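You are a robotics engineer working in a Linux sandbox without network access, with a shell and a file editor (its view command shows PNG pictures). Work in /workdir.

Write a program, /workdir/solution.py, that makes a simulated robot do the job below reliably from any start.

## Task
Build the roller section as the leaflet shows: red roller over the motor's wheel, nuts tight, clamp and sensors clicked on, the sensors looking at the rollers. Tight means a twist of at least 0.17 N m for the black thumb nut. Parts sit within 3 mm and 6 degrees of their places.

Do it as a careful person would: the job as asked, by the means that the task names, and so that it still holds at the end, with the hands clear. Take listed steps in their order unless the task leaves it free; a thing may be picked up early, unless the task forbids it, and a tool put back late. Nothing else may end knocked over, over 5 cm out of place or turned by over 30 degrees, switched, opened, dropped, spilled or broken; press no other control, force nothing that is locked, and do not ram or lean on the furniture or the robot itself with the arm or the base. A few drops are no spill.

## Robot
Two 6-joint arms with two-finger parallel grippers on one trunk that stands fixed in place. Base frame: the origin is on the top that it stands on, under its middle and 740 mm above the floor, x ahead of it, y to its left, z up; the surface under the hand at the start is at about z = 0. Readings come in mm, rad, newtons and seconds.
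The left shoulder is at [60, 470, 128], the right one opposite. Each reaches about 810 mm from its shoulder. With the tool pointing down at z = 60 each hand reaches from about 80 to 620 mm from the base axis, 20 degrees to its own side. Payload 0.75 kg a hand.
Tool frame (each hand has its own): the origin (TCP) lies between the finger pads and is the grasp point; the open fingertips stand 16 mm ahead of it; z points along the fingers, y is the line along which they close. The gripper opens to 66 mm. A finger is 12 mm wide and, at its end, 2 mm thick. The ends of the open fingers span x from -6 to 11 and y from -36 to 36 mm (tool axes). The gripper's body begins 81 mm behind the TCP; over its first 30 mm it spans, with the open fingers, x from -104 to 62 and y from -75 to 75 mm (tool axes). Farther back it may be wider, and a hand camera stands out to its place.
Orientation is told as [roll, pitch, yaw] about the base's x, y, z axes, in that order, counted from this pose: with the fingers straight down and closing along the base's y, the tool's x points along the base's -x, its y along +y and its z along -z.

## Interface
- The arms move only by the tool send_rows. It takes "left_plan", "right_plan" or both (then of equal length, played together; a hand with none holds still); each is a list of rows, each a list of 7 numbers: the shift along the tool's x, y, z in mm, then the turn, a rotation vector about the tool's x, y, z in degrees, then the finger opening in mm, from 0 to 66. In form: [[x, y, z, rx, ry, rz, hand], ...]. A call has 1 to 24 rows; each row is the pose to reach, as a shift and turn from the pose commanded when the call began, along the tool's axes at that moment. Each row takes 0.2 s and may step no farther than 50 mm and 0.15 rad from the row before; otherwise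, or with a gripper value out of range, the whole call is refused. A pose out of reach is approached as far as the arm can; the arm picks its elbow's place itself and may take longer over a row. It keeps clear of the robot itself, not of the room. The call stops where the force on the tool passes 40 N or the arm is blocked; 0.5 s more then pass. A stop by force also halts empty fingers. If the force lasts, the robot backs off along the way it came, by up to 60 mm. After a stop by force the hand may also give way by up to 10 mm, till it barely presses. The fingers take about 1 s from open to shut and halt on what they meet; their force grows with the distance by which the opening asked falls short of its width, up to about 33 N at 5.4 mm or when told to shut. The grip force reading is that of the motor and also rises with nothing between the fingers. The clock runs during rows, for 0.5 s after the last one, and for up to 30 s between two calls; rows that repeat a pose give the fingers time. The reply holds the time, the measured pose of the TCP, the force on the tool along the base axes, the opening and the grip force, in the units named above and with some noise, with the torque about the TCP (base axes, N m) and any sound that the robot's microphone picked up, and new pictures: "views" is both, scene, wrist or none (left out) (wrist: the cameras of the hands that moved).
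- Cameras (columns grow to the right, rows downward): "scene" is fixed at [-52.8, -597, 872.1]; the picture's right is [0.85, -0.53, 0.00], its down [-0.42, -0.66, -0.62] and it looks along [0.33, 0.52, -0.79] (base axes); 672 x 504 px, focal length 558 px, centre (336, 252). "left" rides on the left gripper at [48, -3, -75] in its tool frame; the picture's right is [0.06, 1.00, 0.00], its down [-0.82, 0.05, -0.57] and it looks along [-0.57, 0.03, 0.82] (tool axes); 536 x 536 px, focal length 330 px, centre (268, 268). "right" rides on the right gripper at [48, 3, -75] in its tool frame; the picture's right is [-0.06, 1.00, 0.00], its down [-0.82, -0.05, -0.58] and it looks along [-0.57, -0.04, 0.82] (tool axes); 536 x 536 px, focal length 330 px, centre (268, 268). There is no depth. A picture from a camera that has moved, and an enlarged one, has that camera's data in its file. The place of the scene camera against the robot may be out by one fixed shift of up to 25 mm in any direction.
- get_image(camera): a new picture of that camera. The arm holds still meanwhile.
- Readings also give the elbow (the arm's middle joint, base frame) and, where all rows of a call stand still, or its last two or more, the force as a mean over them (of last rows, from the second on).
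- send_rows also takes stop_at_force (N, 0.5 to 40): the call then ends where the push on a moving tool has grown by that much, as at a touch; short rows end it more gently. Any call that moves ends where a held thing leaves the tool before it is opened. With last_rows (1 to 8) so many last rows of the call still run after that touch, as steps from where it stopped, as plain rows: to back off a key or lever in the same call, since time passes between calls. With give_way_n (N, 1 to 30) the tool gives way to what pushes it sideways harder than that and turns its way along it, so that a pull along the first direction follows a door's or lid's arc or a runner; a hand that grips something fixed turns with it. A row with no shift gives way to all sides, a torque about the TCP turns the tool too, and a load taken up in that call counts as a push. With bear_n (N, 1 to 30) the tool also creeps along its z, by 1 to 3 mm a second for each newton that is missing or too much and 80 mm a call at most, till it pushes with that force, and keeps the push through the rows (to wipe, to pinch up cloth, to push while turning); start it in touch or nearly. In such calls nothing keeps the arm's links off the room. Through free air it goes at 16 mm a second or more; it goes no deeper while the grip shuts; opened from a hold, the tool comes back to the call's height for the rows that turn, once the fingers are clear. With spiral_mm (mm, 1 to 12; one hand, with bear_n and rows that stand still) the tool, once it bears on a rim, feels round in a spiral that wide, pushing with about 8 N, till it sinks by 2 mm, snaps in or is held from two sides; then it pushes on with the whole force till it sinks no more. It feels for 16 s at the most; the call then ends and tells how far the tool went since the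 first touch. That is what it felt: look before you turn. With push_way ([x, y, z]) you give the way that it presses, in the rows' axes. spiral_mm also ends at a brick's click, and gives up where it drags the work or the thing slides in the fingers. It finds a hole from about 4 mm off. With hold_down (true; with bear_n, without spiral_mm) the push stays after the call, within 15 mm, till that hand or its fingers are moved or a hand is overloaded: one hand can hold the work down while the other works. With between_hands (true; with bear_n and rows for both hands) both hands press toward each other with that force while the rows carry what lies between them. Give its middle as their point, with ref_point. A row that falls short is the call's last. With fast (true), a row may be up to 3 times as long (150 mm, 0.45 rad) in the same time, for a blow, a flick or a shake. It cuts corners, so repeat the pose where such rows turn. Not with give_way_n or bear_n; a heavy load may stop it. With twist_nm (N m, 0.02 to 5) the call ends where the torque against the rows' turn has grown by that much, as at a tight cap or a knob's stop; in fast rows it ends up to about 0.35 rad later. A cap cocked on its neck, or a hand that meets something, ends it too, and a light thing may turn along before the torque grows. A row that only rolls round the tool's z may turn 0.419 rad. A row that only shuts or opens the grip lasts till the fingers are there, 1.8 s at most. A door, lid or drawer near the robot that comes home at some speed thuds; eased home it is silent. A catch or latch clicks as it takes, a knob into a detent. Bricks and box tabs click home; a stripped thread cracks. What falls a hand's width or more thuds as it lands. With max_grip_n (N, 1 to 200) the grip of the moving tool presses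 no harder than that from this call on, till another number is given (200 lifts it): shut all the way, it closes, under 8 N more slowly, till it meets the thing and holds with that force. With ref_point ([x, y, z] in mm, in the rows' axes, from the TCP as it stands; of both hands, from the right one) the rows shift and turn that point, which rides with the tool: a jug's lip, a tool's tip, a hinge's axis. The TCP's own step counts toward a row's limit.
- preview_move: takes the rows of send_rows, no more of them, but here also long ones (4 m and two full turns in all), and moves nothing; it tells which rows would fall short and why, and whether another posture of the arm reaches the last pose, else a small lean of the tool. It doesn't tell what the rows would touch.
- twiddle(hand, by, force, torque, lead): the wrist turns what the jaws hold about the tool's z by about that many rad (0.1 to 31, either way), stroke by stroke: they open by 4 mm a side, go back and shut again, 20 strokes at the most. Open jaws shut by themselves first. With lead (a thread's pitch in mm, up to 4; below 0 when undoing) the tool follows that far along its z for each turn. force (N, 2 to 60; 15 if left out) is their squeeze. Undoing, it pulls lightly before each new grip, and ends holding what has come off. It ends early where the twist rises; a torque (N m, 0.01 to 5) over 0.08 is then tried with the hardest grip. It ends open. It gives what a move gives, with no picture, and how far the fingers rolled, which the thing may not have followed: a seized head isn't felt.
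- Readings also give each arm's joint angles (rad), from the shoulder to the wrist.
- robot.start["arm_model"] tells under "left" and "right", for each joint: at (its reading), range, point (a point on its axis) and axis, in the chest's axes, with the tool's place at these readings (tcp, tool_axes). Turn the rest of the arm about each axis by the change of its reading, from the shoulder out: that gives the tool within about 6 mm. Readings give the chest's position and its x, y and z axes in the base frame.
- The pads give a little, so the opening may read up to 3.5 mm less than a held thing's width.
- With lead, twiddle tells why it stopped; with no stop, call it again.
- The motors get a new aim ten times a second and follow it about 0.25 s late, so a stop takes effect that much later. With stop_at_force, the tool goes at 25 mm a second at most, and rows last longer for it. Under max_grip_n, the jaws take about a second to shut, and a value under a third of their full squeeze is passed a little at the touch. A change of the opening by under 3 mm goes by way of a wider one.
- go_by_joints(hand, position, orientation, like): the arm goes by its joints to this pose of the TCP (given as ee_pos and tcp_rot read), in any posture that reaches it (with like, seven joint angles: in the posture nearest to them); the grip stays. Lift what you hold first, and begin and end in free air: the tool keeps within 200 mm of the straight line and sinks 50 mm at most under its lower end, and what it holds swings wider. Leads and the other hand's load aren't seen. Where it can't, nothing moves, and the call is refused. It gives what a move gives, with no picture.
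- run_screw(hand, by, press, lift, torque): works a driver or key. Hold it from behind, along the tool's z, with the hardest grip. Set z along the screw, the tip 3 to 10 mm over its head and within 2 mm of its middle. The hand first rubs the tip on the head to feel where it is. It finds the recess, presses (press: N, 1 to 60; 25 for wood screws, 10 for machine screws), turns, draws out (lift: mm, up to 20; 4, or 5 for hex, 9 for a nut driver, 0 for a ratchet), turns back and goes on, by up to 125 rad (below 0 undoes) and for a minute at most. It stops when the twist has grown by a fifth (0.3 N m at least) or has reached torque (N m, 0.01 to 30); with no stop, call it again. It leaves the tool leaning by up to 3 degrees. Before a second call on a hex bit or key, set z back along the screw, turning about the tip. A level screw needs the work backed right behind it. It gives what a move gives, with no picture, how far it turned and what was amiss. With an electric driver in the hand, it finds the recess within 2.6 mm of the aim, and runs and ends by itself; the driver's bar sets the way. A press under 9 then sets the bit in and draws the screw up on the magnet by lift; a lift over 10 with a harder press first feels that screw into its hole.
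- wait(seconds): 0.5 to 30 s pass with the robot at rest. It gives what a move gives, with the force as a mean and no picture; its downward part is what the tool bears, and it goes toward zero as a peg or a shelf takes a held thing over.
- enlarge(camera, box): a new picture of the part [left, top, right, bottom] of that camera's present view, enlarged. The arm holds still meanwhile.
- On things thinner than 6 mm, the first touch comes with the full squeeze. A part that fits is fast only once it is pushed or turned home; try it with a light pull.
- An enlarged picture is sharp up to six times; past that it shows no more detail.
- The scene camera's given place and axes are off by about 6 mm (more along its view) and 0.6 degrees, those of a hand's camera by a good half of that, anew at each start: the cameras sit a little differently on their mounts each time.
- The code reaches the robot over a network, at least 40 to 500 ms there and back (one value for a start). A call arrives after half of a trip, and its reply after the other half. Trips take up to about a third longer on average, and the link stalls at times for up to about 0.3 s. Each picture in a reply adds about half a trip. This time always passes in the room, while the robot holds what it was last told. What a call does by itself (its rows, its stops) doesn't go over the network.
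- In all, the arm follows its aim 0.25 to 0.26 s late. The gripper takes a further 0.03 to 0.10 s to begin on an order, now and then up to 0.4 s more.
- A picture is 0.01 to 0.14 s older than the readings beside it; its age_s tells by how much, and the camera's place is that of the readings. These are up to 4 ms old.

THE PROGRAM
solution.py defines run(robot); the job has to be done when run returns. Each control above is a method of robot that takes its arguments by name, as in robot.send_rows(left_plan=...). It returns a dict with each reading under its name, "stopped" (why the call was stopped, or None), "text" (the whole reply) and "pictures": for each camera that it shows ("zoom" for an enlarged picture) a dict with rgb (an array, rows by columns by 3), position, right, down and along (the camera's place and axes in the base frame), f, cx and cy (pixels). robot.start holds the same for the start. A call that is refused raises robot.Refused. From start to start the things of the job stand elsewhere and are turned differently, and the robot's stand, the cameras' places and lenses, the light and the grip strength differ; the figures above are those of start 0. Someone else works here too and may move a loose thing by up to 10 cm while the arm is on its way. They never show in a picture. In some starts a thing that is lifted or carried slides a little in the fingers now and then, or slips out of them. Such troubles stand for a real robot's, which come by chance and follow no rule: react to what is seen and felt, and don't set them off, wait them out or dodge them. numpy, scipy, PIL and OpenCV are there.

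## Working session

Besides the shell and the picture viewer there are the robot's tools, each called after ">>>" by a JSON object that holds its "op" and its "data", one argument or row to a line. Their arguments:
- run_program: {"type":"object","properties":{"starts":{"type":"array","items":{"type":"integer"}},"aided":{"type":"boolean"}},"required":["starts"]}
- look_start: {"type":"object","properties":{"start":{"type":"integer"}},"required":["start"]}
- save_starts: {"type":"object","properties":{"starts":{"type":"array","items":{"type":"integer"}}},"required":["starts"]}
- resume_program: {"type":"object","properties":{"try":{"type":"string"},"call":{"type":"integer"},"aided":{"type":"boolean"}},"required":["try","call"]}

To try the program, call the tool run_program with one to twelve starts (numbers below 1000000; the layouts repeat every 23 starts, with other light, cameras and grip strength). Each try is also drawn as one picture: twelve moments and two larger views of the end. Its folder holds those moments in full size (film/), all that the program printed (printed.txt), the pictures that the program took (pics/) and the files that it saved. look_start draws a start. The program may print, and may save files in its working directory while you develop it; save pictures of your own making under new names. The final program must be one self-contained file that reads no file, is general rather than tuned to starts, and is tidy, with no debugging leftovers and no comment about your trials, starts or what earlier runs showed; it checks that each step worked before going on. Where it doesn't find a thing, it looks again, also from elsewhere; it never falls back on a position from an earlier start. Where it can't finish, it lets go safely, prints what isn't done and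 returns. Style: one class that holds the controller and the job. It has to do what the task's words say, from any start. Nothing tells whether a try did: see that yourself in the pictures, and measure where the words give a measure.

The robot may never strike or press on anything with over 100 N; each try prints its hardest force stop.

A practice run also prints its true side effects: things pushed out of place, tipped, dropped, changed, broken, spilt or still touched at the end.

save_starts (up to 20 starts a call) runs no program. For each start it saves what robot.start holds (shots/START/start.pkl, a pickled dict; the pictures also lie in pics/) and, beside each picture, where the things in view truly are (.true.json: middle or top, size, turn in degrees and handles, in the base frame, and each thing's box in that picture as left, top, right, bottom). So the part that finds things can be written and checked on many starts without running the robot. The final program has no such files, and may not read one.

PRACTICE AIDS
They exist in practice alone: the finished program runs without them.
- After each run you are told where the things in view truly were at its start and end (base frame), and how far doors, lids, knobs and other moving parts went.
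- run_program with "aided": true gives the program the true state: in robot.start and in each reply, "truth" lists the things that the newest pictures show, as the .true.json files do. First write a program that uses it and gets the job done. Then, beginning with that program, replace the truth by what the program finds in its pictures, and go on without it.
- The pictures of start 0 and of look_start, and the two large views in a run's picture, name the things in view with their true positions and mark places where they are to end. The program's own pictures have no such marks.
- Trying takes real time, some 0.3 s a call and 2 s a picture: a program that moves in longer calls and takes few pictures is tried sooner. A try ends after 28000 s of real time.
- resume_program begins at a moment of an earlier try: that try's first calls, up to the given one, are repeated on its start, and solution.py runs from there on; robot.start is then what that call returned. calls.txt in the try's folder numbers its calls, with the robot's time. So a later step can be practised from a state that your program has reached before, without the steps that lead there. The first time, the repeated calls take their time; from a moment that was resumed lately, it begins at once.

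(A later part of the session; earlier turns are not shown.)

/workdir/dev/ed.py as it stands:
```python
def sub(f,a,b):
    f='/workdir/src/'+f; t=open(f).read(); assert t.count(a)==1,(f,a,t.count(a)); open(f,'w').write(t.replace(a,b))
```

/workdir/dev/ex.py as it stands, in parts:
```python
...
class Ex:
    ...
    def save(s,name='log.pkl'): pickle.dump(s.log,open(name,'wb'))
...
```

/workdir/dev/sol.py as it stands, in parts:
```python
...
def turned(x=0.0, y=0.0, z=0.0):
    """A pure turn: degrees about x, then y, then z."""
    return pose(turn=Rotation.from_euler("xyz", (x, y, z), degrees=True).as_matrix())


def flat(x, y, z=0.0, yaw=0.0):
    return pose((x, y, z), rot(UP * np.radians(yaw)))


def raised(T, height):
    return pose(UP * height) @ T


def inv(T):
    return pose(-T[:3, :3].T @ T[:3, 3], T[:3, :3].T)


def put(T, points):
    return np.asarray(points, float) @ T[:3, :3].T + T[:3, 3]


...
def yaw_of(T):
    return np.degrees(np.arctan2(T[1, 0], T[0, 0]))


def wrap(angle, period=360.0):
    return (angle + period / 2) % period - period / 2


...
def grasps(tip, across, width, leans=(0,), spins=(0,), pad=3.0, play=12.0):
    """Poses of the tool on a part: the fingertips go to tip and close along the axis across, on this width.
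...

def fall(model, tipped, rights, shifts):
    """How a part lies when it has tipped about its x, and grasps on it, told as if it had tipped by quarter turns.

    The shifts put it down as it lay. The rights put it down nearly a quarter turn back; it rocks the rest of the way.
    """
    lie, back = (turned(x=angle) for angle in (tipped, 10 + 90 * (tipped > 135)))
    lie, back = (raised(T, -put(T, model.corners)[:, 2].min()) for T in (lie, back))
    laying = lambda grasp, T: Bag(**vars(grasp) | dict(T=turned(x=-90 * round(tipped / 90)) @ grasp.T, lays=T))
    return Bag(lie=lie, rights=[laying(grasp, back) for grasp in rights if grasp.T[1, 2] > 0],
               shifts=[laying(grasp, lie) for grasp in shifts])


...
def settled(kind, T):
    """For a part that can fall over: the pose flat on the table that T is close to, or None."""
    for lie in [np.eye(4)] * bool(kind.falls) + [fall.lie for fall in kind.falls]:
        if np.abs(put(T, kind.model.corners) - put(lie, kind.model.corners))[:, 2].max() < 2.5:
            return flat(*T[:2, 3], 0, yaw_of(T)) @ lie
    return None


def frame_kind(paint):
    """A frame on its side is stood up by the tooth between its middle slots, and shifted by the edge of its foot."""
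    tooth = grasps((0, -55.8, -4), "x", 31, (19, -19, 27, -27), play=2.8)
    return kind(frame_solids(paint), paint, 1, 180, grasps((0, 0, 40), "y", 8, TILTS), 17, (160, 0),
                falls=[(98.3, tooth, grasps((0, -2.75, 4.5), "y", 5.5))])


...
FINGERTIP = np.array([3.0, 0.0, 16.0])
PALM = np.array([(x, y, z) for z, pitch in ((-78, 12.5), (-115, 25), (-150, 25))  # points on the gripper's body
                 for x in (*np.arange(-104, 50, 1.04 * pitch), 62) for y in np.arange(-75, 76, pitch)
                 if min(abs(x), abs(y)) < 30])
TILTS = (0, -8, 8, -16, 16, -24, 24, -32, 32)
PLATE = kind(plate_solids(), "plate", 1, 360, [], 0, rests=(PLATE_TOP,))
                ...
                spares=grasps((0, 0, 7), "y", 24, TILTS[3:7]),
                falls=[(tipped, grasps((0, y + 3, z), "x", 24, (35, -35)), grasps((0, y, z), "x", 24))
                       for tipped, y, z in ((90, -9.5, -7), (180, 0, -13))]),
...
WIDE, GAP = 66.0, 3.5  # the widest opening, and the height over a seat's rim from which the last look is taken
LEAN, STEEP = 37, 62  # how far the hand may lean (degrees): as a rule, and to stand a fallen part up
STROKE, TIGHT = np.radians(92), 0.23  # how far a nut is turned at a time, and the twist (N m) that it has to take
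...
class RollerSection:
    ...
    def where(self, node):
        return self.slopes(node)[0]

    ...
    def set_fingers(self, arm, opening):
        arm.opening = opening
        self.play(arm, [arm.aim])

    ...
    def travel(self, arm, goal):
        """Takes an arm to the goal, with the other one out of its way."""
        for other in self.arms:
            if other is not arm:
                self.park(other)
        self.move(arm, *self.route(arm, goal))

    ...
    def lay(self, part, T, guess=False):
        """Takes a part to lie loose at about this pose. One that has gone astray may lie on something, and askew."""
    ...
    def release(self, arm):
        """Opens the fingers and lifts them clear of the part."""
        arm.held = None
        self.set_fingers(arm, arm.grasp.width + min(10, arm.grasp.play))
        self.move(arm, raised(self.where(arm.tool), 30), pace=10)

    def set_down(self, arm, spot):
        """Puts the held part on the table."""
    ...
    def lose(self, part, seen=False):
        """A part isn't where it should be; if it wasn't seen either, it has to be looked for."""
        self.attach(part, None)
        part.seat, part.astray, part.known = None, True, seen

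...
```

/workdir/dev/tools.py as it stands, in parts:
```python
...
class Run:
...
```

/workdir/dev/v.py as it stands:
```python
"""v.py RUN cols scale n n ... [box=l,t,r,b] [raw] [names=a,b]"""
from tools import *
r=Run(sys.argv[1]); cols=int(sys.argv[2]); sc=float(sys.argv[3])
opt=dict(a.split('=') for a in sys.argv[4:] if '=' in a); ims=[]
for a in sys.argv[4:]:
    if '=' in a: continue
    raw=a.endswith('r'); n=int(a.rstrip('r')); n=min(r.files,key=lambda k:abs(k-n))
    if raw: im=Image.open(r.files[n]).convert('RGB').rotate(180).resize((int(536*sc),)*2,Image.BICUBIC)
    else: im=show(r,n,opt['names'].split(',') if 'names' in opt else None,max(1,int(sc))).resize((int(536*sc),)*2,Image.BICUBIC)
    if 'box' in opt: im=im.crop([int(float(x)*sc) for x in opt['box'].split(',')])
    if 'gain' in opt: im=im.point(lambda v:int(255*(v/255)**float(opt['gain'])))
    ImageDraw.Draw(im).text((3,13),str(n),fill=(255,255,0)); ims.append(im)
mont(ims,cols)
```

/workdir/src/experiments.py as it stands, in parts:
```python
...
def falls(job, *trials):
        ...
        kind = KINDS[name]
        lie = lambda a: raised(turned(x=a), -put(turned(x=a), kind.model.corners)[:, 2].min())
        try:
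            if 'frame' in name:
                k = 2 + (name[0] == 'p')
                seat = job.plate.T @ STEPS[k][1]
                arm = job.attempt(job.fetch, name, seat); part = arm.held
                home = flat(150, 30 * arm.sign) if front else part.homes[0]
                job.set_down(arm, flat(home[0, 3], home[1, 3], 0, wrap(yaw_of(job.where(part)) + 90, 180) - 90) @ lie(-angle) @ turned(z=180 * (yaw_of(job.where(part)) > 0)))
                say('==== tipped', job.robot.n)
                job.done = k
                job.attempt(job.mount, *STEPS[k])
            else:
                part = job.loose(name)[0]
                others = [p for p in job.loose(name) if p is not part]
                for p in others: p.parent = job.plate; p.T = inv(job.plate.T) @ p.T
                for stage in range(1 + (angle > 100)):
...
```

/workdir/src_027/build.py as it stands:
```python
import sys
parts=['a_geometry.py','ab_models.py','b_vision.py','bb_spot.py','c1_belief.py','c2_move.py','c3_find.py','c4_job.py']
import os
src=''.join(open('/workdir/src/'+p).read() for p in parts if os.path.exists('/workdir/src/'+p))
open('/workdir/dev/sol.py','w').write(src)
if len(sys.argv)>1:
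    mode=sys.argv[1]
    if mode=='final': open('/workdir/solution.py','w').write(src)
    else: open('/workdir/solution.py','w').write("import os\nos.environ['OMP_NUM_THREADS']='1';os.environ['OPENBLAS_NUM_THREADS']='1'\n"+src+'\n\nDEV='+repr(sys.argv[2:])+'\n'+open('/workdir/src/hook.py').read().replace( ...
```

>>> {"op": "run_program", "data": {
  "starts": [0,1,2,3,4,5]
}}

```text
start 0: the program ran to its end; ended at 579 s after 322 calls; force stops 0; side effects: none; picture: runs/030_start0/film.png
truly, at the start (base frame, mm): gear motor middle [176.0, -264.0, 20.0], turned -73.0 degrees; pink side frame middle [488.0, 209.0, 35.0], turned -88.0 degrees; green side frame middle [471.0, -161.0, 35.0], turned -92.0 degrees; red drive roller middle [329.0, 386.0, 15.0], turned -105.0 degrees; steel roller middle [246.0, 461.0, 15.0], turned -105.0 degrees; steel roller middle [233.0, 413.0, 15.0], turned -105.0 degrees; steel roller middle [219.0, 365.0, 15.0], turned -105.0 degrees; steel roller middle [342.0, 434.0, 15.0], turned -105.0 degrees; steel roller middle [316.0, 338.0, 15.0], turned -105.0 degrees; guide rail middle [276.0, 269.0, 6.0], turned -8.0 degrees; end stop middle [497.0, 509.0, 9.0], turned -93.0 degrees; guide rail middle [320.0, -181.0, 6.0], turned -7.0 degrees; end stop middle [503.0, -376.0, 9.0], turned -95.0 degrees; motor clamp middle [208.0, -378.0, 18.0], turned -110.0 degrees; black thumb nut middle [417.0, -237.0, 8.0], turned 81.0 degrees; black thumb nut middle [401.0, -285.0, 8.0], turned 60.0 degrees
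truly, at the end (base frame, mm): gear motor middle [176.0, -264.0, 20.0], turned -73.0 degrees; pink side frame middle [269.0, 41.0, 51.0], turned -90.0 degrees; green side frame middle [471.0, -161.0, 35.0], turned -92.0 degrees; red drive roller middle [329.0, 386.0, 15.0], turned -105.0 degrees; steel roller middle [246.0, 461.0, 15.0], turned -105.0 degrees; steel roller middle [233.0, 413.0, 15.0], turned -105.0 degrees; steel roller middle [219.0, 365.0, 15.0], turned -105.0 degrees; steel roller middle [342.0, 434.0, 15.0], turned -105.0 degrees; steel roller middle [316.0, 338.0, 15.0], turned -105.0 degrees; guide rail middle [276.0, 269.0, 6.0], turned -8.0 degrees; end stop middle [497.0, 509.0, 9.0], turned -93.0 degrees; guide rail middle [320.0, -181.0, 6.0], turned -7.0 degrees; end stop middle [503.0, -376.0, 9.0], turned -95.0 degrees; motor clamp middle [208.0, -378.0, 18.0], turned -110.0 degrees; black thumb nut middle [417.0, -237.0, 8.0], turned 81.0 degrees; black thumb nut middle [401.0, -285.0, 8.0], turned 60.0 degrees
[3 the pink frame has slid too ]
Trying again, as the pink frame has slid too far in the fingers.
pink_frame:-52 ok;

start 1: the program ran to its end; ended at 212 s after 87 calls; force stops 0; side effects: none; picture: runs/030_start1/film.png
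truly, at the start (base frame, mm): gear motor middle [148.0, -254.0, 20.0], turned -118.0 degrees; pink side frame middle [476.0, 222.0, 35.0], turned -91.0 degrees; green side frame middle [470.0, -182.0, 35.0], turned -89.0 degrees; red drive roller middle [325.0, 456.0, 15.0], turned -76.0 degrees; steel roller middle [216.0, 481.0, 15.0], turned -76.0 degrees; steel roller middle [228.0, 432.0, 15.0], turned -76.0 degrees; steel roller middle [240.0, 384.0, 15.0], turned -76.0 degrees; steel roller middle [314.0, 504.0, 15.0], turned -76.0 degrees; steel roller middle [337.0, 407.0, 15.0], turned -76.0 degrees; guide rail middle [247.0, 266.0, 6.0], turned -9.0 degrees; end stop middle [616.0, 410.0, 9.0], turned -98.0 degrees; guide rail middle [334.0, -221.0, 6.0], turned 4.0 degrees; end stop middle [614.0, -299.0, 9.0], turned -81.0 degrees; motor clamp middle [331.0, -437.0, 18.0], turned -124.0 degrees; black thumb nut middle [408.0, -278.0, 8.0], turned 118.0 degrees; black thumb nut middle [343.0, -372.0, 8.0], turned 67.0 degrees
truly, at the end (base frame, mm): gear motor middle [148.0, -254.0, 20.0], turned -118.0 degrees; pink side frame middle [134.0, -31.0, 35.0], turned -60.0 degrees; green side frame middle [470.0, -182.0, 35.0], turned -89.0 degrees; red drive roller middle [325.0, 456.0, 15.0], turned -76.0 degrees; steel roller middle [216.0, 481.0, 15.0], turned -76.0 degrees; steel roller middle [228.0, 432.0, 15.0], turned -76.0 degrees; steel roller middle [240.0, 384.0, 15.0], turned -76.0 degrees; steel roller middle [314.0, 504.0, 15.0], turned -76.0 degrees; steel roller middle [337.0, 407.0, 15.0], turned -76.0 degrees; guide rail middle [247.0, 266.0, 6.0], turned -9.0 degrees; end stop middle [616.0, 410.0, 9.0], turned -98.0 degrees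; guide rail middle [334.0, -221.0, 6.0], turned 4.0 degrees; end stop middle [614.0, -299.0, 9.0], turned -81.0 degrees; motor clamp middle [331.0, -437.0, 18.0], turned -124.0 degrees; black thumb nut middle [408.0, -278.0, 8.0], turned 118.0 degrees; black thumb nut middle [343.0, -372.0, 8.0], turned 67.0 degrees
pink_frame:52 FAILED the left arm can't reach there;

start 2: the program ran to its end; ended at 435 s after 202 calls; force stops 0; side effects: none; picture: runs/030_start2/film.png
truly, at the start (base frame, mm): gear motor middle [128.0, -186.0, 20.0], turned -103.0 degrees; pink side frame middle [489.0, 214.0, 35.0], turned -91.0 degrees; green side frame middle [481.0, -171.0, 35.0], turned -94.0 degrees; red drive roller middle [350.0, 447.0, 15.0], turned -77.0 degrees; steel roller middle [242.0, 473.0, 15.0], turned -77.0 degrees; steel roller middle [253.0, 424.0, 15.0], turned -77.0 degrees; steel roller middle [264.0, 375.0, 15.0], turned -77.0 degrees; steel roller middle [339.0, 496.0, 15.0], turned -77.0 degrees; steel roller middle [362.0, 398.0, 15.0], turned -77.0 degrees; guide rail middle [298.0, 267.0, 6.0], turned -2.0 degrees; guide rail middle [309.0, -184.0, 6.0], turned 0.0 degrees; end stop middle [420.0, -426.0, 9.0], turned -88.0 degrees; black thumb nut middle [424.0, -223.0, 8.0], turned 67.0 degrees; black thumb nut middle [315.0, -338.0, 8.0], turned 68.0 degrees; black thumb nut middle [216.0, -267.0, 8.0], turned 113.0 degrees; end sensor middle [265.0, -246.0, 14.0], turned -93.0 degrees
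truly, at the end (base frame, mm): gear motor middle [128.0, -186.0, 20.0], turned -103.0 degrees; pink side frame middle [489.0, 214.0, 35.0], turned -91.0 degrees; green side frame middle [339.0, 39.0, 51.0], turned -90.0 degrees; red drive roller middle [350.0, 447.0, 15.0], turned -77.0 degrees; steel roller middle [242.0, 473.0, 15.0], turned -77.0 degrees; steel roller middle [253.0, 424.0, 15.0], turned -77.0 degrees; steel roller middle [264.0, 375.0, 15.0], turned -77.0 degrees; steel roller middle [339.0, 496.0, 15.0], turned -77.0 degrees; steel roller middle [362.0, 398.0, 15.0], turned -77.0 degrees; guide rail middle [298.0, 267.0, 6.0], turned -2.0 degrees; end stop middle [512.0, 433.0, 9.0], turned -69.0 degrees; guide rail middle [309.0, -184.0, 6.0], turned 0.0 degrees; end stop middle [420.0, -426.0, 9.0], turned -88.0 degrees; motor clamp middle [308.0, -410.0, 18.0], turned -106.0 degrees; black thumb nut middle [420.0, -223.0, 8.0], turned 67.0 degrees; black thumb nut middle [424.0, -276.0, 8.0], turned 64.0 degrees
green_frame:-52 ok;

start 3: the program ran to its end; ended at 200 s after 82 calls; force stops 0; side effects: none; picture: runs/030_start3/film.png
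truly, at the start (base frame, mm): gear motor middle [153.0, -186.0, 20.0], turned -72.0 degrees; pink side frame middle [472.0, 263.0, 35.0], turned -92.0 degrees; green side frame middle [474.0, -126.0, 35.0], turned -93.0 degrees; red drive roller middle [355.0, 437.0, 15.0], turned -62.0 degrees; steel roller middle [243.0, 435.0, 15.0], turned -62.0 degrees; steel roller middle [266.0, 391.0, 15.0], turned -62.0 degrees; steel roller middle [290.0, 346.0, 15.0], turned -62.0 degrees; steel roller middle [332.0, 481.0, 15.0], turned -62.0 degrees; steel roller middle [378.0, 393.0, 15.0], turned -62.0 degrees; guide rail middle [302.0, 283.0, 6.0], turned -1.0 degrees; end stop middle [589.0, 463.0, 9.0], turned -74.0 degrees; guide rail middle [321.0, -194.0, 6.0], turned -1.0 degrees; end stop middle [521.0, -343.0, 9.0], turned -118.0 degrees; black thumb nut middle [392.0, -243.0, 8.0], turned 106.0 degrees; black thumb nut middle [445.0, -342.0, 8.0], turned 80.0 degrees; black thumb nut middle [423.0, -421.0, 8.0], turned 110.0 degrees
truly, at the end (base frame, mm): gear motor middle [153.0, -186.0, 20.0], turned -72.0 degrees; pink side frame middle [472.0, 263.0, 35.0], turned -92.0 degrees; green side frame middle [132.0, 63.0, 35.0], turned -90.0 degrees; red drive roller middle [355.0, 437.0, 15.0], turned -62.0 degrees; steel roller middle [243.0, 435.0, 15.0], turned -62.0 degrees; steel roller middle [266.0, 391.0, 15.0], turned -62.0 degrees; steel roller middle [290.0, 346.0, 15.0], turned -62.0 degrees; steel roller middle [332.0, 481.0, 15.0], turned -62.0 degrees; steel roller middle [378.0, 393.0, 15.0], turned -62.0 degrees; guide rail middle [302.0, 283.0, 6.0], turned -1.0 degrees; end stop middle [589.0, 463.0, 9.0], turned -74.0 degrees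; guide rail middle [321.0, -194.0, 6.0], turned -1.0 degrees; end stop middle [521.0, -343.0, 9.0], turned -118.0 degrees; motor clamp middle [230.0, -403.0, 18.0], turned -121.0 degrees; black thumb nut middle [445.0, -342.0, 8.0], turned 80.0 degrees; black thumb nut middle [334.0, -314.0, 8.0], turned 71.0 degrees
green_frame:52 FAILED the right arm can't reach there;

start 4: the program ran to its end; ended at 224 s after 82 calls; force stops 0; side effects: none; picture: runs/030_start4/film.png
truly, at the start (base frame, mm): gear motor middle [152.0, -233.0, 20.0], turned -73.0 degrees; pink side frame middle [484.0, 265.0, 35.0], turned -93.0 degrees; green side frame middle [483.0, -147.0, 35.0], turned -93.0 degrees; red drive roller middle [348.0, 426.0, 15.0], turned -84.0 degrees; steel roller middle [243.0, 465.0, 15.0], turned -84.0 degrees; steel roller middle [248.0, 415.0, 15.0], turned -84.0 degrees; steel roller middle [254.0, 366.0, 15.0], turned -84.0 degrees; steel roller middle [342.0, 476.0, 15.0], turned -84.0 degrees; steel roller middle [353.0, 377.0, 15.0], turned -84.0 degrees; guide rail middle [301.0, 267.0, 6.0], turned 8.0 degrees; end stop middle [480.0, 520.0, 9.0], turned -70.0 degrees; guide rail middle [304.0, -226.0, 6.0], turned -3.0 degrees; end stop middle [593.0, -294.0, 9.0], turned -100.0 degrees; motor clamp middle [301.0, -420.0, 18.0], turned -62.0 degrees; black thumb nut middle [345.0, -175.0, 8.0], turned 92.0 degrees; black thumb nut middle [301.0, -354.0, 8.0], turned 86.0 degrees
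truly, at the end (base frame, mm): gear motor middle [152.0, -233.0, 20.0], turned -73.0 degrees; pink side frame middle [138.0, 63.0, 35.0], turned -89.0 degrees; green side frame middle [483.0, -147.0, 35.0], turned -93.0 degrees; red drive roller middle [348.0, 426.0, 15.0], turned -84.0 degrees; steel roller middle [243.0, 465.0, 15.0], turned -84.0 degrees; steel roller middle [248.0, 415.0, 15.0], turned -84.0 degrees; steel roller middle [254.0, 366.0, 15.0], turned -84.0 degrees; steel roller middle [342.0, 476.0, 15.0], turned -84.0 degrees; steel roller middle [353.0, 377.0, 15.0], turned -84.0 degrees; guide rail middle [301.0, 267.0, 6.0], turned 8.0 degrees; guide rail middle [304.0, -226.0, 6.0], turned -3.0 degrees; end stop middle [593.0, -294.0, 9.0], turned -100.0 degrees; motor clamp middle [301.0, -420.0, 18.0], turned -62.0 degrees; black thumb nut middle [301.0, -354.0, 8.0], turned 86.0 degrees; black thumb nut middle [392.0, -375.0, 8.0], turned 63.0 degrees; black thumb nut middle [431.0, -291.0, 8.0], turned 95.0 degrees
pink_frame:-52:front FAILED the left arm didn't get there: out of reach;

start 5: the program ran to its end; ended at 385 s after 164 calls; force stops 0; side effects: rs green is still touched; rs green does not stay where it was left; picture: runs/030_start5/film.png
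truly, at the start (base frame, mm): gear motor middle [137.0, -203.0, 20.0], turned -86.0 degrees; pink side frame middle [473.0, 214.0, 35.0], turned -87.0 degrees; green side frame middle [476.0, -171.0, 35.0], turned -92.0 degrees; red drive roller middle [337.0, 407.0, 15.0], turned -78.0 degrees; steel roller middle [229.0, 435.0, 15.0], turned -78.0 degrees; steel roller middle [240.0, 386.0, 15.0], turned -78.0 degrees; steel roller middle [250.0, 337.0, 15.0], turned -78.0 degrees; steel roller middle [327.0, 456.0, 15.0], turned -78.0 degrees; steel roller middle [348.0, 358.0, 15.0], turned -78.0 degrees; guide rail middle [330.0, 266.0, 6.0], turned 4.0 degrees; end stop middle [505.0, 490.0, 9.0], turned -56.0 degrees; guide rail middle [303.0, -205.0, 6.0], turned -12.0 degrees; end stop middle [466.0, -407.0, 9.0], turned -93.0 degrees; black thumb nut middle [328.0, -312.0, 8.0], turned 77.0 degrees; black thumb nut middle [389.0, -282.0, 8.0], turned 81.0 degrees; black thumb nut middle [389.0, -333.0, 8.0], turned 103.0 degrees
truly, at the end (base frame, mm): gear motor middle [125.0, -203.0, 20.0], turned -77.0 degrees; pink side frame middle [473.0, 214.0, 35.0], turned -87.0 degrees; green side frame middle [310.0, 391.0, 166.0], turned 70.0 degrees; red drive roller middle [337.0, 407.0, 15.0], turned -78.0 degrees; steel roller middle [229.0, 435.0, 15.0], turned -78.0 degrees; steel roller middle [240.0, 386.0, 15.0], turned -78.0 degrees; steel roller middle [250.0, 337.0, 15.0], turned -78.0 degrees; steel roller middle [327.0, 456.0, 15.0], turned -78.0 degrees; steel roller middle [348.0, 358.0, 15.0], turned -78.0 degrees; guide rail middle [330.0, 266.0, 6.0], turned 4.0 degrees; end stop middle [505.0, 490.0, 9.0], turned -56.0 degrees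; guide rail middle [303.0, -205.0, 6.0], turned -12.0 degrees; end stop middle [466.0, -407.0, 9.0], turned -93.0 degrees; motor clamp middle [280.0, -412.0, 18.0], turned -119.0 degrees; black thumb nut middle [328.0, -312.0, 8.0], turned 77.0 degrees; black thumb nut middle [389.0, -282.0, 8.0], turned 81.0 degrees
[2 the right arm doesn't settle]
Trying again, as the right arm doesn't settle.
[2 the left arm doesn't settle]
Trying again, as the left arm doesn't settle.
[2 the left arm didn't get ther]
green_frame:52:front FAILED the left arm didn't get there: out of reach;
```

```bash
cd /workdir/dev; for s in 0 2 5; do echo "=== $s"; sed -n '/==== tipped/,/^left errors/p' ../runs/030_start$s/dev.txt | grep -v "^   pic" | cut -c1-165 | grep -v "search\|release\|start_afresh\|fetch" | head -48; done
```

```text
=== 0
==== tipped 80
==== step 3 pink frame call 80
   found pink frame [492.5 207.1  13.2] up [ 0.    0.99 -0.13]
#83 t=203 cpu=17 pick left pink frame cost 7.51 [430.78 204.63 17.69 | 0.69 -35.30 2.18] w 31 at [492.5  207.05  12.67] aside 0 RELAY RIGHTING
   #91 servo 2 calls from [0.64 0.83 0.46 | 0.14 -0.05 -0.12] to [-0.19 0.15 -0.38 | -0.18 0.23 -0.03]
   #94 servo 1 calls from [0.53 0.00 -1.77 | 0.12 0.10 -0.07] to [-0.55 0.08 -0.40 | 0.06 0.35 -0.08]
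   #95 fingers 0 -> 30.0 33.5
#96 t=226 cpu=18 set_down left 
   #101 fingers 33.8 -> 34.2 0.1
   found pink frame [134.4  59.5  -1. ] up [ 0. -0.  1.]
#104 t=246 cpu=19 pick left pink frame cost 0.11 [134.47 56.47 56.00 | 0.00 0.00 -89.38] w 8 at [134.44  59.47   0.  ] aside 0  False
   #110 servo 0 calls from [0.50 0.16 -1.11 | 0.13 -0.03 0.04] to [0.50 0.16 -1.11 | 0.13 -0.03 0.04]
   #111 fingers 0 -> 7.7 33.2
#112 t=261 cpu=19 insert left  
   held in plate [4.06 -37.62 38.77 | -0.13 -0.44 0.13] F [1.9, -3.5, -2.1] w 7.7
  !! insert: the pink frame has slid too far in the fingers
  !!! mount RuntimeError the pink frame has slid too far in the fingers
#114 t=265 cpu=19 recover
#116 t=269 cpu=19 set_down left 
   #120 fingers 18 -> 17.5 0.1
==== again 3 pink frame call 121
#121 t=280 cpu=20 pick left pink frame cost 0.09 [136.42 57.84 56.00 | 0.00 0.00 -60.10] w 8 at [134.93  60.44   0.  ] aside 0  False
   #127 servo 0 calls from [0.36 -0.44 -0.32 | 0.06 -0.04 0.14] to [0.36 -0.44 -0.32 | 0.06 -0.04 0.14]
   #128 fingers 0 -> 7.5 33.1
#129 t=292 cpu=20 insert left  
   held in plate [3.25 -39.90 40.36 | -0.37 -0.40 -0.17] F [2.0, -6.6, 1.4] w 7.5
   held in plate [-1.66 -39.54 22.39 | -0.03 0.06 0.02] F [2.4, -3.2, -0.3] w 7.5
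   #138 servo 5 calls from [4.51 -1.58 -5.39 | -0.06 -0.03 -0.02] to [0.95 0.40 -3.64 | 0.34 1.06 -0.05]
   held in plate [0.82 -34.97 20.68 | 1.01 -0.36 0.04] F [0.3, -0.6, -0.9] w 7.5
   #143 servo 4 calls from [1.03 0.44 -3.67 | 0.36 1.01 -0.04] to [1.13 0.44 -2.37 | 0.08 1.24 0.01]
#143 t=314 cpu=20 dip left 6.890409294237514
#144 t=315 cpu=20 dip left 1.97939745908754
   held in plate [0.79 -35.07 14.78 | 0.86 -0.40 0.03] F [-4.3, 9.0, -3.6] w 7.5
#146 t=318 cpu=21 dip left -7.347313365078673
#147 t=320 cpu=21 dip left -4.847706165250774
   held in plate [3.16 -33.48 24.19 | 1.55 -1.61 -0.02] F [1.4, -3.0, -0.4] w 7.5
   #159 servo 10 calls from [0.10 1.46 -7.13 | 1.61 1.56 0.02] to [1.21 -0.22 -2.73 | 0.64 1.09 0.00]
#159 t=337 cpu=21 dip left 7.254747024207976
#160 t=339 cpu=21 dip left 2.0779075383156744
   held in plate [1.60 -34.68 14.81 | 1.00 -0.77 0.00] F [3.5, -6.6, 0.8] w 7.5
#162 t=341 cpu=21 dip left -8.338559627462597
   held in plate [3.33 -33.80 23.67 | 1.51 -1.75 0.01] F [1.2, -3.4, -0.7] w 7.5
   #178 servo 14 calls from [0.39 2.18 -6.60 | 1.75 1.52 -0.01] to [0.91 -0.35 -3.36 | 0.86 1.36 0.09]
#178 t=365 cpu=21 dip left -3.025576304725579
   held in plate [0.89 -34.64 23.88 | 1.53 -1.29 -0.09] F [2.1, -5.4, -0.8] w 7.5
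   #191 servo 11 calls from [1.26 0.23 -6.83 | 1.28 1.54 0.09] to [0.96 -0.09 -3.12 | 0.65 1.06 0.02]
#191 t=384 cpu=21 dip left 7.645310028010947
#192 t=385 cpu=21 dip left 1.6498562167420996
=== 2
==== tipped 79
==== step 2 green frame call 79
   found green frame [ 464.1 -169.8   14. ] up [0.01 0.99 0.15]
#82 t=200 cpu=16 pick right green frame cost 17.42 [464.52 -166.55 34.62 | 6.19 6.82 86.13] w 5.5 at [ 464.06 -169.77   13.97] aside 0 RELAY RIGHTING
   #91 servo 2 calls from [-0.62 -1.23 -3.27 | -0.36 0.04 0.13] to [0.51 0.24 0.55 | 0.15 -0.37 0.15]
   #92 fingers 0 -> 5.3 31.4
#93 t=220 cpu=17 set_down right 
   #98 fingers 15.5 -> 15.6 0.1
   found green frame [194.5  59.1  14.5] up [ 0.    0.98 -0.18]
#103 t=245 cpu=23 pick left green frame cost 15.35 [188.79 56.10 32.56 | 6.51 -6.54 -90.10] w 5.5 at [194.49  59.08  12.67] aside 0 RELAY RIGHTING
   #110 servo 0 calls from [-0.13 0.40 -1.25 | 0.16 -0.09 0.05] to [-0.13 0.40 -1.25 | 0.16 -0.09 0.05]
   #111 fingers 0 -> 5.3 32.4
#112 t=265 cpu=23 set_down left 
   #116 fingers 15.5 -> 15.2 0.0
   found green frame [194.   60.8  14.3] up [ 0.    0.98 -0.18]
#120 t=282 cpu=29 pick left green frame cost 15.35 [188.35 57.76 32.56 | 6.52 -6.52 -89.86] w 5.5 at [194.03  60.76  12.67] aside 0 RELAY RIGHTING
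   #129 servo 2 calls from [0.49 -0.73 0.88 | -0.03 -0.07 0.18] to [0.23 -0.00 0.50 | 0.21 0.07 -0.08]
   #130 fingers 0 -> 5.3 31.6
#131 t=305 cpu=29 set_down left 
   #135 fingers 15.5 -> 15.1 0.1
   found green frame [195.1  59.5  14.5] up [ 0.    0.98 -0.18]
#139 t=321 cpu=35 pick left green frame cost 13.66 [133.30 59.57 17.69 | -0.01 -35.30 -0.03] w 31 at [195.06  59.54  12.67] aside 0 RELAY RIGHTING
   #146 servo 1 calls from [-0.01 1.09 1.06 | 0.01 -0.00 -0.01] to [0.11 -0.26 0.74 | -0.47 0.00 0.03]
   #148 servo 0 calls from [-0.37 -0.14 -0.30 | -0.12 0.15 0.01] to [-0.37 -0.14 -0.30 | -0.12 0.15 0.01]
   #149 fingers 0 -> 30.0 32.2
#150 t=343 cpu=35 set_down left 
   #155 fingers 33.8 -> 34.5 0.1
   found green frame [134.8  58.7  -0.2] up [-0. -0.  1.]
#158 t=362 cpu=36 pick left green frame cost 0.15 [134.79 55.69 56.00 | -0.00 -0.00 -90.14] w 8 at [134.8   58.69   0.  ] aside 0  False
   #165 servo 1 calls from [0.62 0.60 -0.02 | 0.14 0.03 0.01] to [0.17 -0.42 -0.30 | -0.11 0.17 -0.09]
   #166 fingers 0 -> 7.6 31.4
#167 t=378 cpu=36 insert left  
   held in plate [-0.36 38.79 42.23 | -0.07 -0.38 0.27] F [-3.7, 6.2, -3.6] w 7.6
   held in plate [0.24 39.02 22.98 | 0.07 -0.10 0.02] F [-1.4, 2.9, -3.4] w 7.6
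   #180 servo 9 calls from [-3.95 0.17 -5.99 | 0.10 0.07 -0.02] to [-1.15 0.27 -3.39 | 0.19 -0.74 -0.14]
   held in plate [0.35 35.35 20.27 | -0.73 -0.19 0.15] F [2.8, -4.9, 0.4] w 7.6
   #191 servo 10 calls from [-1.08 0.17 -3.27 | 0.18 -0.74 -0.15] to [-1.30 0.23 -3.01 | 0.32 -0.62 -0.04]
#191 t=415 cpu=37 dip left 7.498290578902992
   held in plate [-0.18 34.99 11.57 | -1.07 0.33 0.09] F [-0.8, 2.0, -2.2] w 7.6
#193 t=417 cpu=37 push_home left   
#194 t=420 cpu=37 press left 6
   held in plate [1.27 34.06 -0.87 | -0.08 -0.18 0.14] F [2.5, -4.5, 3.8] w 7.6
   #198 fingers 18 -> 17.5 0.0
#199 t=428 cpu=37 inspect left green frame
#201 t=431 cpu=37 withdraw
left errors [ 0.95  0.07  0.03 -1.83  0.47 -0.03] [-0.09  0.04  0.04 -0.01  0.07  0.  ] [-0.01  0.03 -0.04 -0.07] mount [0.42 -1.40 1.89 | -0.00 -0.01 -0.30] drag [[
=== 5
==== tipped 78
==== step 2 green frame call 78
   found green frame [154.9 -30.6  13.3] up [ 0.    0.99 -0.16]
#81 t=210 cpu=16 pick right green frame cost 6.65 [219.72 -28.37 15.11 | -0.47 27.30 1.92] w 31 at [154.88 -30.59  12.67] aside 0 RELAY RIGHTING
  !!! mount RuntimeError the right arm doesn't settle
#107 t=258 cpu=16 recover
==== again 2 green frame call 109
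#109 t=262 cpu=21 pick left green frame cost 7.49 [219.43 -28.56 14.98 | -0.50 26.97 1.85] w 31 at [154.61 -30.72  12.17] aside 0 RELAY RIGHTING
  !!! mount RuntimeError the left arm doesn't settle
#138 t=318 cpu=21 recover
==== again 2 green frame call 140
#140 t=322 cpu=28 pick left green frame cost 8.57 [216.38 -27.66 17.74 | -53.46 -0.95 -169.90] w 31 at [154.69 -29.8   12.32] aside 0 RELAY RIGHTING
   #149 servo 1 calls from [-0.18 -0.76 0.69 | -0.11 0.05 -0.07] to [-0.13 0.51 -1.52 | 0.24 -0.14 -0.01]
   #151 servo 0 calls from [-0.29 0.37 -0.37 | 0.02 -0.07 -0.14] to [-0.29 0.37 -0.37 | 0.02 -0.07 -0.14]
   #152 fingers 0 -> 30.1 30.5
#153 t=355 cpu=29 set_down left 
   #158 fingers 33.8 -> 31.5 0.0
   #160 send_rows: None left hand out of reach, approached as far as the arm can: row 10 (row 10: the arm would meet the robot's body; short by 2.0 mm and 0.087 rad)
  !!! mount RuntimeError the left arm didn't get there: out of reach
FAILED green_frame:52:front the left arm didn't get there: out of reach
#160 t=374 cpu=29 recover
#162 t=378 cpu=29 withdraw
left errors [ 0.44  0.49 -0.16 -1.87  0.59 -3.24] [-0.22 -0.23  0.07  0.06 -0.02 -0.01] [-0.02 -0.06 -0.14 -0.13] mount [-1.39 -0.04 -0.11 | 0.22 0.21 -0.26] drag [[
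```

```bash
cd /workdir/dev; sed -n '/==== tipped/,/recover/p' ../runs/030_start5/dev.txt | grep "green frame sup" | cut -c1-130 | tail -4; sed -n '/#104 t=246/,/slid too far/p' ../runs/030_start0/dev.txt | grep "pink frame sup" | cut -c1-140; cat > t120.py <<'E'
from tools import *
r=Run('030_start5')
for c in r.log['calls']:
    if 83<=c[0]<=97 or 113<=c[0]<=120 or 151<=c[0]<=160:
        s='right' if c[0]<108 else 'left'; d=c[3]; print(c[0],np.round(d[s+'_ee_pos'],1),np.degrees(d[s+'_tcp_rot']).round(0),d[s+'_width'],np.round(d[s+'_ft_force'],0), len(c[2].get(s+'_plan',[])))
print(sorted(k for k in r.raw if k>78))
E
timeout 60 python t120.py
```

```text
   pic [83] r green frame sup 0.91 n 224 move [-0.03 -0.52 0.10 | -0.11 -0.03 -0.07] sd [0.15 0.30 0.04 | 0.25 0.04 0.13] 
   pic [83] r green frame sup 0.91 n 224 move [0.01 -0.09 -0.00 | -0.10 0.00 -0.01] sd [0.11 0.26 0.03 | 0.23 0.03 0.10] 
   pic [85] r green frame sup 0.91 n 236 move [0.03 -0.26 -0.05 | -0.20 -0.01 0.03] sd [0.10 0.24 0.04 | 0.22 0.03 0.09] 
   pic [87] r green frame sup 0.89 n 221 move [-0.14 -0.23 0.11 | -0.17 -0.05 0.01] sd [0.10 0.21 0.04 | 0.20 0.03 0.08] 
   pic [106] l pink frame sup 0.85 n 160 move [-1.80 -0.51 -0.38 | 0.26 0.05 0.08] sd [0.33 0.06 0.45 | 0.13 0.17 0.05] 
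   pic [108] l pink frame sup 0.80 n 183 move [-0.09 0.05 -0.00 | 0.05 0.10 0.05] sd [0.37 0.05 0.39 | 0.10 0.14 0.04] 
   pic [110] l pink frame sup 0.69 n 215 move [0.07 0.31 0.20 | 0.03 0.01 -0.01] sd [0.29 0.04 0.32 | 0.08 0.12 0.04] 
   pic [112] l pink frame sup 0.73 n 164 move [-1.03 0.28 -0.10 | 0.30 0.07 -0.02] sd [0.25 0.04 0.26 | 0.10 0.12 0.04] 
   pic [114] l pink frame sup 0.74 n 161 move [0.53 -0.23 -0.64 | -0.17 -0.31 0.07] sd [0.25 0.05 0.26 | 0.10 0.12 0.04] 
   pic [114] l pink frame sup 0.94 n 159 move [5.09 -0.10 -4.32 | -0.16 -0.54 0.05] sd [0.36 0.05 0.37 | 0.10 0.14 0.04] wide
83 [221.  -31.8  73.1] [-1. 28. -0.] 65.9 [4. 8. 0.] 1
84 [220.8 -31.8  44.6] [-1. 28. -0.] 34.0 [-5. -8. -1.] 7
85 [220.8 -31.8  44.7] [-1. 28. -0.] 34.0 [-5. -8. -1.] 1
86 [220.6 -28.9  36.9] [-0. 27. -1.] 34.0 [-6. -9.  4.] 6
87 [220.6 -29.   37. ] [-0. 27. -1.] 34.0 [-6. -9.  4.] 1
88 [220.6 -29.2  36.4] [-1. 27. -1.] 34.0 [ -8. -12.   6.] 4
89 [221.  -29.4  34.7] [-2. 26. -2.] 34.0 [ -6. -10.   7.] 4
90 [220.1 -27.8  34.3] [-1. 26. -1.] 34.0 [ 1.  5. 12.] 4
91 [219.4 -28.6  34.7] [-1. 27. -1.] 34.0 [-3. -6.  9.] 4
92 [219.8 -27.5  34.5] [-2. 27. -2.] 34.0 [ 2.  5. 13.] 4
93 [218.9 -28.6  33.7] [-1. 26. -1.] 34.0 [-5. -6. 12.] 4
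94 [218.4 -28.4  34.3] [-1. 27. -1.] 34.0 [-4. -5. 13.] 4
95 [218.7 -27.1  34.4] [-1. 27. -1.] 34.0 [-7. -8. 14.] 4
96 [218.7 -27.1  34.2] [-1. 27. -1.] 34.0 [-4. -4. 14.] 4
97 [218.8 -27.5  33.5] [-1. 26. -1.] 34.0 [-1.  3. 15.] 4
113 [218.6 -31.4  75.8] [ 0. 29.  6.] 66.2 [-3.  5. -0.] 3
114 [218.6 -31.4  75.8] [ 0. 29.  6.] 66.2 [-3.  6.  0.] 1
115 [219.1 -31.7  44.7] [ 0. 29.  6.] 34.0 [ 5. -8.  1.] 7
116 [219.1 -31.7  44.6] [ 0. 29.  6.] 34.0 [ 4. -8.  0.] 1
117 [217.8 -33.3  36.1] [-1. 28.  6.] 34.0 [-1.  0.  4.] 6
118 [217.8 -33.3  36.1] [-1. 28.  6.] 34.0 [-0. -0.  5.] 1
119 [217.8 -33.   36. ] [-1. 28.  6.] 34.0 [-1. -0.  5.] 4
120 [217.7 -33.1  36. ] [-0. 28.  6.] 34.0 [-2.  2.  8.] 4
151 [216.2 -30.9  21.3] [  -1.  -37. -173.] 33.8 [  6. -10.   1.] 1
152 [216.2 -31.   21.3] [  -1.  -37. -173.] 30.1 [  7. -12.   2.] 1
153 [216.3 -31.   21.3] [  -1.  -37. -173.] 30.1 [  6. -11.   2.] 1
154 [144.2  48.3 142. ] [  2.  40. 172.] 30.1 [ -2. -12.  -2.] 20
155 [131.6  67.3  84. ] [  5.  51. 157.] 30.1 [ 0.  0. -2.] 11
156 [131.6  67.3  84. ] [  5.  51. 157.] 30.1 [ 2. -0. -1.] 1
157 [131.6  66.2  59.7] [  5.  51. 157.] 30.1 [ 1.  2. -0.] 11
158 [131.8  66.1  60. ] [  5.  51. 157.] 31.5 [1. 2. 0.] 1
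159 [131.3  66.5  85.9] [  4.  51. 157.] 31.5 [-1. -1. -4.] 8
160 [130.1  64.7 130.7] [  30.   35. -150.] 31.9 [ 2.  9. -1.] 20
[81, 83, 85, 87, 114, 116, 118, 144, 146, 148, 151, 153, 156]
```

```bash
cd /workdir/dev; cat > t120.py <<'E'
from tools import *
for run,lo,hi in (('030_start0',90,101),('030_start2',144,155),('030_start5',147,158)):
    r=Run(run)
    for m in r.meas:
        if lo<=m['n']<=hi and 'frame' in m['name'] and m['support']>0.4:
            F=inv(m['mount']@m['T'])
            print(run[-1],m['n'],m['width'],round(m['support'],2),'tip',put(F,FINGERTIP).round(1),'z',F[:3,2].round(2),'y',F[:3,1].round(2))
E
timeout 60 python t120.py; timeout 100 python v.py 030_start5 2 0.9 153 156; cp /tmp/a.png /tmp/b.png; timeout 100 python v.py 030_start0 2 0.9 96 99; python -c "
from PIL import Image
a=Image.open('/tmp/a.png');b=Image.open('/tmp/b.png');m=Image.new('RGB',(a.width,a.height*2));m.paste(b,(0,0));m.paste(a,(0,a.height));m.save('/tmp/a.png')"
```

```text
Traceback (most recent call last):
  File "/workdir/dev/t120.py", line 5, in <module>
    if lo<=m['n']<=hi and 'frame' in m['name'] and m['support']>0.4:
       ^^^^^^^^^^^^^^
TypeError: '<=' not supported between instances of 'int' and 'list'
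```

View /tmp/a.png

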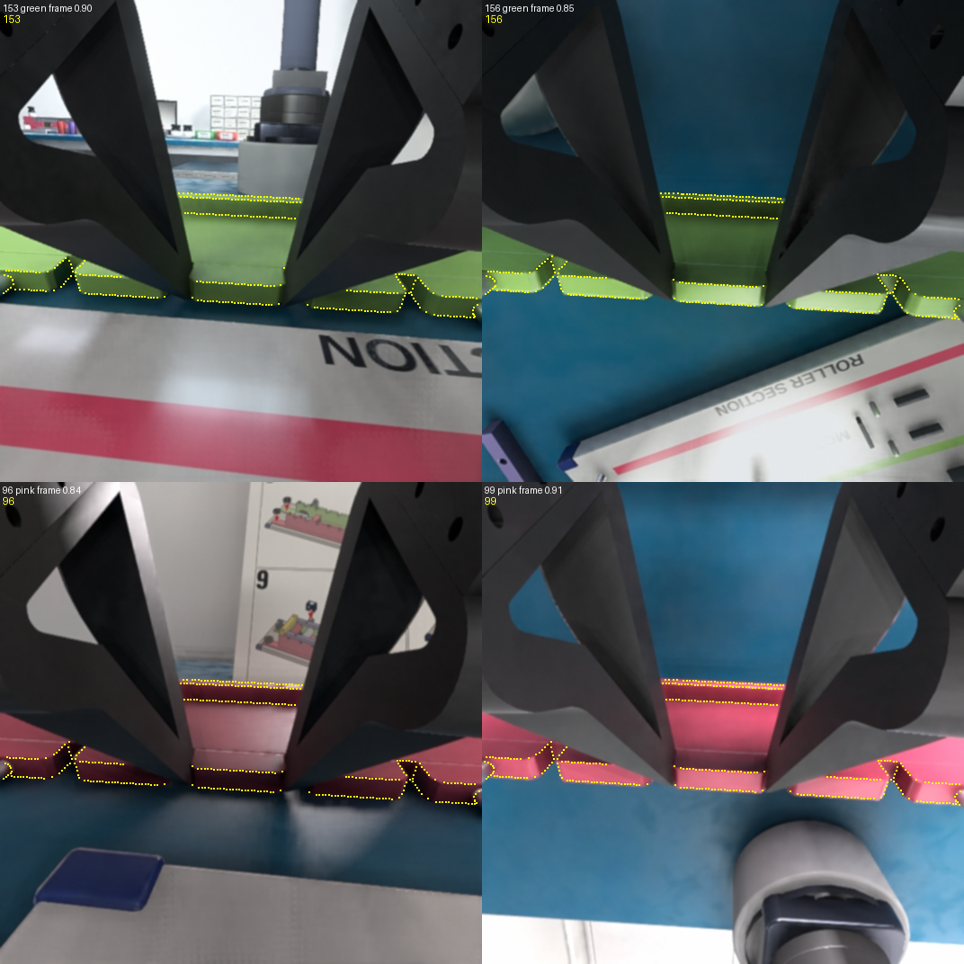

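```bash
cd /workdir/dev; PYTHONPATH=/workdir/dev python - <<'E'
from ed import sub
sub('ab_models.py','''PALM = np.array([(x, y, z) for z, pitch in ((-78, 12.5), (-115, 25), (-150, 25))  # points on the gripper's body
                 for x in (*np.arange(-104, 50, 1.04 * pitch), 62) for y in np.arange(-75, 76, pitch)
                 if min(abs(x), abs(y)) < 30])
''','''PALM = np.array([(x, y, z) for x in (*range(-104, 53, 13), 62) for y in np.arange(-75, 76, 12.5)  # the gripper's body
                 for z in range(-78, -151, -18) if min(abs(x), abs(y)) < 30 and (z == -78 or min(abs(x), abs(y)) > 20
                                                                                 or x in (-104, 62) or abs(y) == 75)])
''')
sub('ab_models.py','''def fall(model, tipped, rights, shifts):
    """How a part lies when it has tipped about its x, and grasps on it, told as if it had tipped by quarter turns.

    The shifts put it down as it lay. The rights put it down nearly a quarter turn back; it rocks the rest of the way.
    """
    lie, back = (turned(x=angle) for angle in (tipped, 10 + 90 * (tipped > 135)))
    lie, back = (raised(T, -put(T, model.corners)[:, 2].min()) for T in (lie, back))
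''','''def fall(model, tipped, righted, rights, shifts):
    """How a part lies when it has tipped about its x, and grasps on it, told as if it had tipped by quarter turns.

    The shifts put it down as it lay. The rights put it down at the angle righted, from where it rocks to rest.
    """
    lie, back = (raised(T, -put(T, model.corners)[:, 2].min()) for T in (turned(x=tipped), turned(x=righted)))
''')
sub('ab_models.py','''    """A frame on its side is stood up by the tooth between its middle slots, and shifted by the edge of its foot."""
    tooth = grasps((0, -55.8, -4), "x", 31, (19, -19, 27, -27), play=2.8)''','''    """A frame on its side is shifted by the edge of its foot, and stood up by the tooth between its middle slots.

    It is let go a little past upright, so that it rocks off the fingers and doesn't wedge on them.
    """
    tooth = grasps((0, -55.8, -4), "x", 31, (27, -27, 35, -35), play=2.8)''')
sub('ab_models.py','falls=[(98.3, tooth,','falls=[(98.3, -3, tooth,')
sub('ab_models.py','''falls=[(tipped, grasps((0, y + 3, z), "x", 24, (35, -35)), grasps((0, y, z), "x", 24))''','''falls=[(tipped, tipped - 80, grasps((0, y + 3, z), "x", 24, (35, -35)), grasps((0, y, z), "x", 24))''')
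sub('ab_models.py','[:, 2].max() < 2.5:','[:, 2].max() < 4.5:')
sub('c1_belief.py','LEAN, STEEP = 37, 62','LEAN, STEEP = 37, 67')
sub('experiments.py','''                job.set_down(arm, flat(home[0, 3]''','''                if front[1:]:
                    T = flat(*map(float, front[:3]), wrap(yaw_of(job.where(part)) + 90, 180) - 90 + float(front[3])) @ lie(-angle) @ turned(z=180 * (yaw_of(job.where(part)) > 0))
                    job.travel(arm, T @ inv(part.T)); job.set_fingers(arm, 30); job.lose(part); arm.held = None; job.release(arm)
                else: job.set_down(arm, flat(home[0, 3]''')
E
cd ../src; python build.py dev falls green_frame:52:front / pink_frame:-52 / green_frame:-52 / green_frame:-40:400:-60:70:10 / pink_frame:-40:330:120:80:-10 / green_frame:52:front / pink_frame:-40:430:150:60:0 / green_frame:-40:290:0:80:0; cd ../dev; python -c "
from sol import *
print(len(PALM))"; cat t110.py | head -30; timeout 250 python t110.py 2>&1 | grep "frame" | cut -c1-175
```

```text
310
from tools import *
class R: pass
def job_for(s, mounted):
    r=R(); r.start=start(s); job=RollerSection(r)
    job.plate.known=True; job.middle=-10 if s%23 in (8,17,22) else 40; job.plate.T=flat(304,job.middle,16,-90)
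    for n,T in truth(s):
        p=[p for p in job.parts if p.name==n and not p.known][0]; job.lay(p,T)
    for name,seat,car in STEPS[:mounted]:
        if job.loose(name): p=job.loose(name)[0]; p.parent=job.plate; p.T=seat
    return job
tilt=lambda T: np.degrees(np.arccos(np.clip(-T[2,2],-1,1)))
for s,name,m,cases in ((7,'pink frame',3,[(462,238,-94,0),(462,238,86,0),(440,200,-80,0),(200,100,-90,0),(150,0,90,0)]),(7,'green frame',2,[(470,-140,-90,0),(440,-140,90,0),(430,-100,100,0),(470,-60,-90,0)]),
                       (7,'nut',7,[(400,-250,y,k) for y in (0,60,120,180,240,300) for k in (0,1)]+[(180,0,30,0),(430,100,30,0)])):
    for x,y,yaw,k in cases:
        job=job_for(s,m); p=([p for p in job.parts if p.name==name and p.parent is None])[0]; p.astray=True; job.lay(p,flat(x,y,0,yaw)@p.kind.falls[k].lie); t0=time.time()
        try: w=job.choose([p],job.plate.T@STEPS[m][1])
        except RuntimeError as e: print(name,x,y,yaw,k,e); continue
        T=p.T@w.grasp.T; U=w.spot@w.grasp.T
        print(name,x,y,yaw,k,w.arm.side,'cost %.1f'%w.cost,'tilt %.0f cam %s q %s'%(tilt(T),'up' if T[2,0]>0 else 'down',job.reaches(w.arm,T)),'RIGHT' if w.spot[2,2]>p.T[2,2]+.3 else 'shift','-> %s yaw %.0f tilt %.0f q %s palm %.0f'%(w.spot[:2,3].round(),yaw_of(w.spot),tilt(U),job.reaches(w.arm,U),put(U,PALM)[:,2].min()),'%.1fs'%(time.time()-t0))
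print(job.arms[0].chain.limits)
pink frame 462 238 -94 0 the pink frame is out of reach
pink frame 462 238 86 0 left cost 13.2 tilt 8 cam down q [ 0.5   0.6   1.35  0.06  1.32 -1.16] shift -> [135.  30.] yaw 90 tilt 8 q [ 1.33  0.47  1.57  0.15  1.14 -0.31] palm 
pink frame 440 200 -80 0 the pink frame is out of reach
pink frame 200 100 -90 0 left cost 8.4 tilt 35 cam up q [ 1.68  0.35  2.   -0.74  1.01 -0.98] RIGHT -> [135.  30.] yaw -90 tilt 66 q [ 1.02  0.8   1.29  0.92  1.79 -2.28] palm
pink frame 150 0 90 0 left cost 9.5 tilt 43 cam down q [ 1.02  0.9   1.03  0.62  1.65 -2.22] RIGHT -> [135.  60.] yaw 60 tilt 58 q [ 1.84  0.28  2.18 -1.37  0.99 -0.82] palm 1
green frame 470 -140 -90 0 right cost 9.5 tilt 35 cam up q [ 0.97  0.42  1.88 -0.89  0.66 -1.51] RIGHT -> [135.   0.] yaw -90 tilt 66 q [ 1.05  0.89  1.11  0.95  1.82 -2.19] p
green frame 440 -140 90 0 right cost 10.3 tilt 8 cam down q [ 0.68  0.73  1.13  0.09  1.41 -0.92] shift -> [135.  30.] yaw 90 tilt 8 q [ 1.36  0.66  1.24  0.15  1.27 -0.26] pa
green frame 430 -100 100 0 right cost 11.0 tilt 8 cam down q [ 0.75  0.82  0.95  0.08  1.49 -1.  ] shift -> [135.  30.] yaw 90 tilt 8 q [ 1.36  0.66  1.24  0.15  1.27 -0.26] p
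green frame 470 -60 -90 0 right cost 11.0 tilt 35 cam up q [ 1.06  0.6   1.55 -0.76  0.82 -1.59] RIGHT -> [135.   0.] yaw -90 tilt 66 q [ 1.05  0.89  1.11  0.95  1.82 -2.19] p
```

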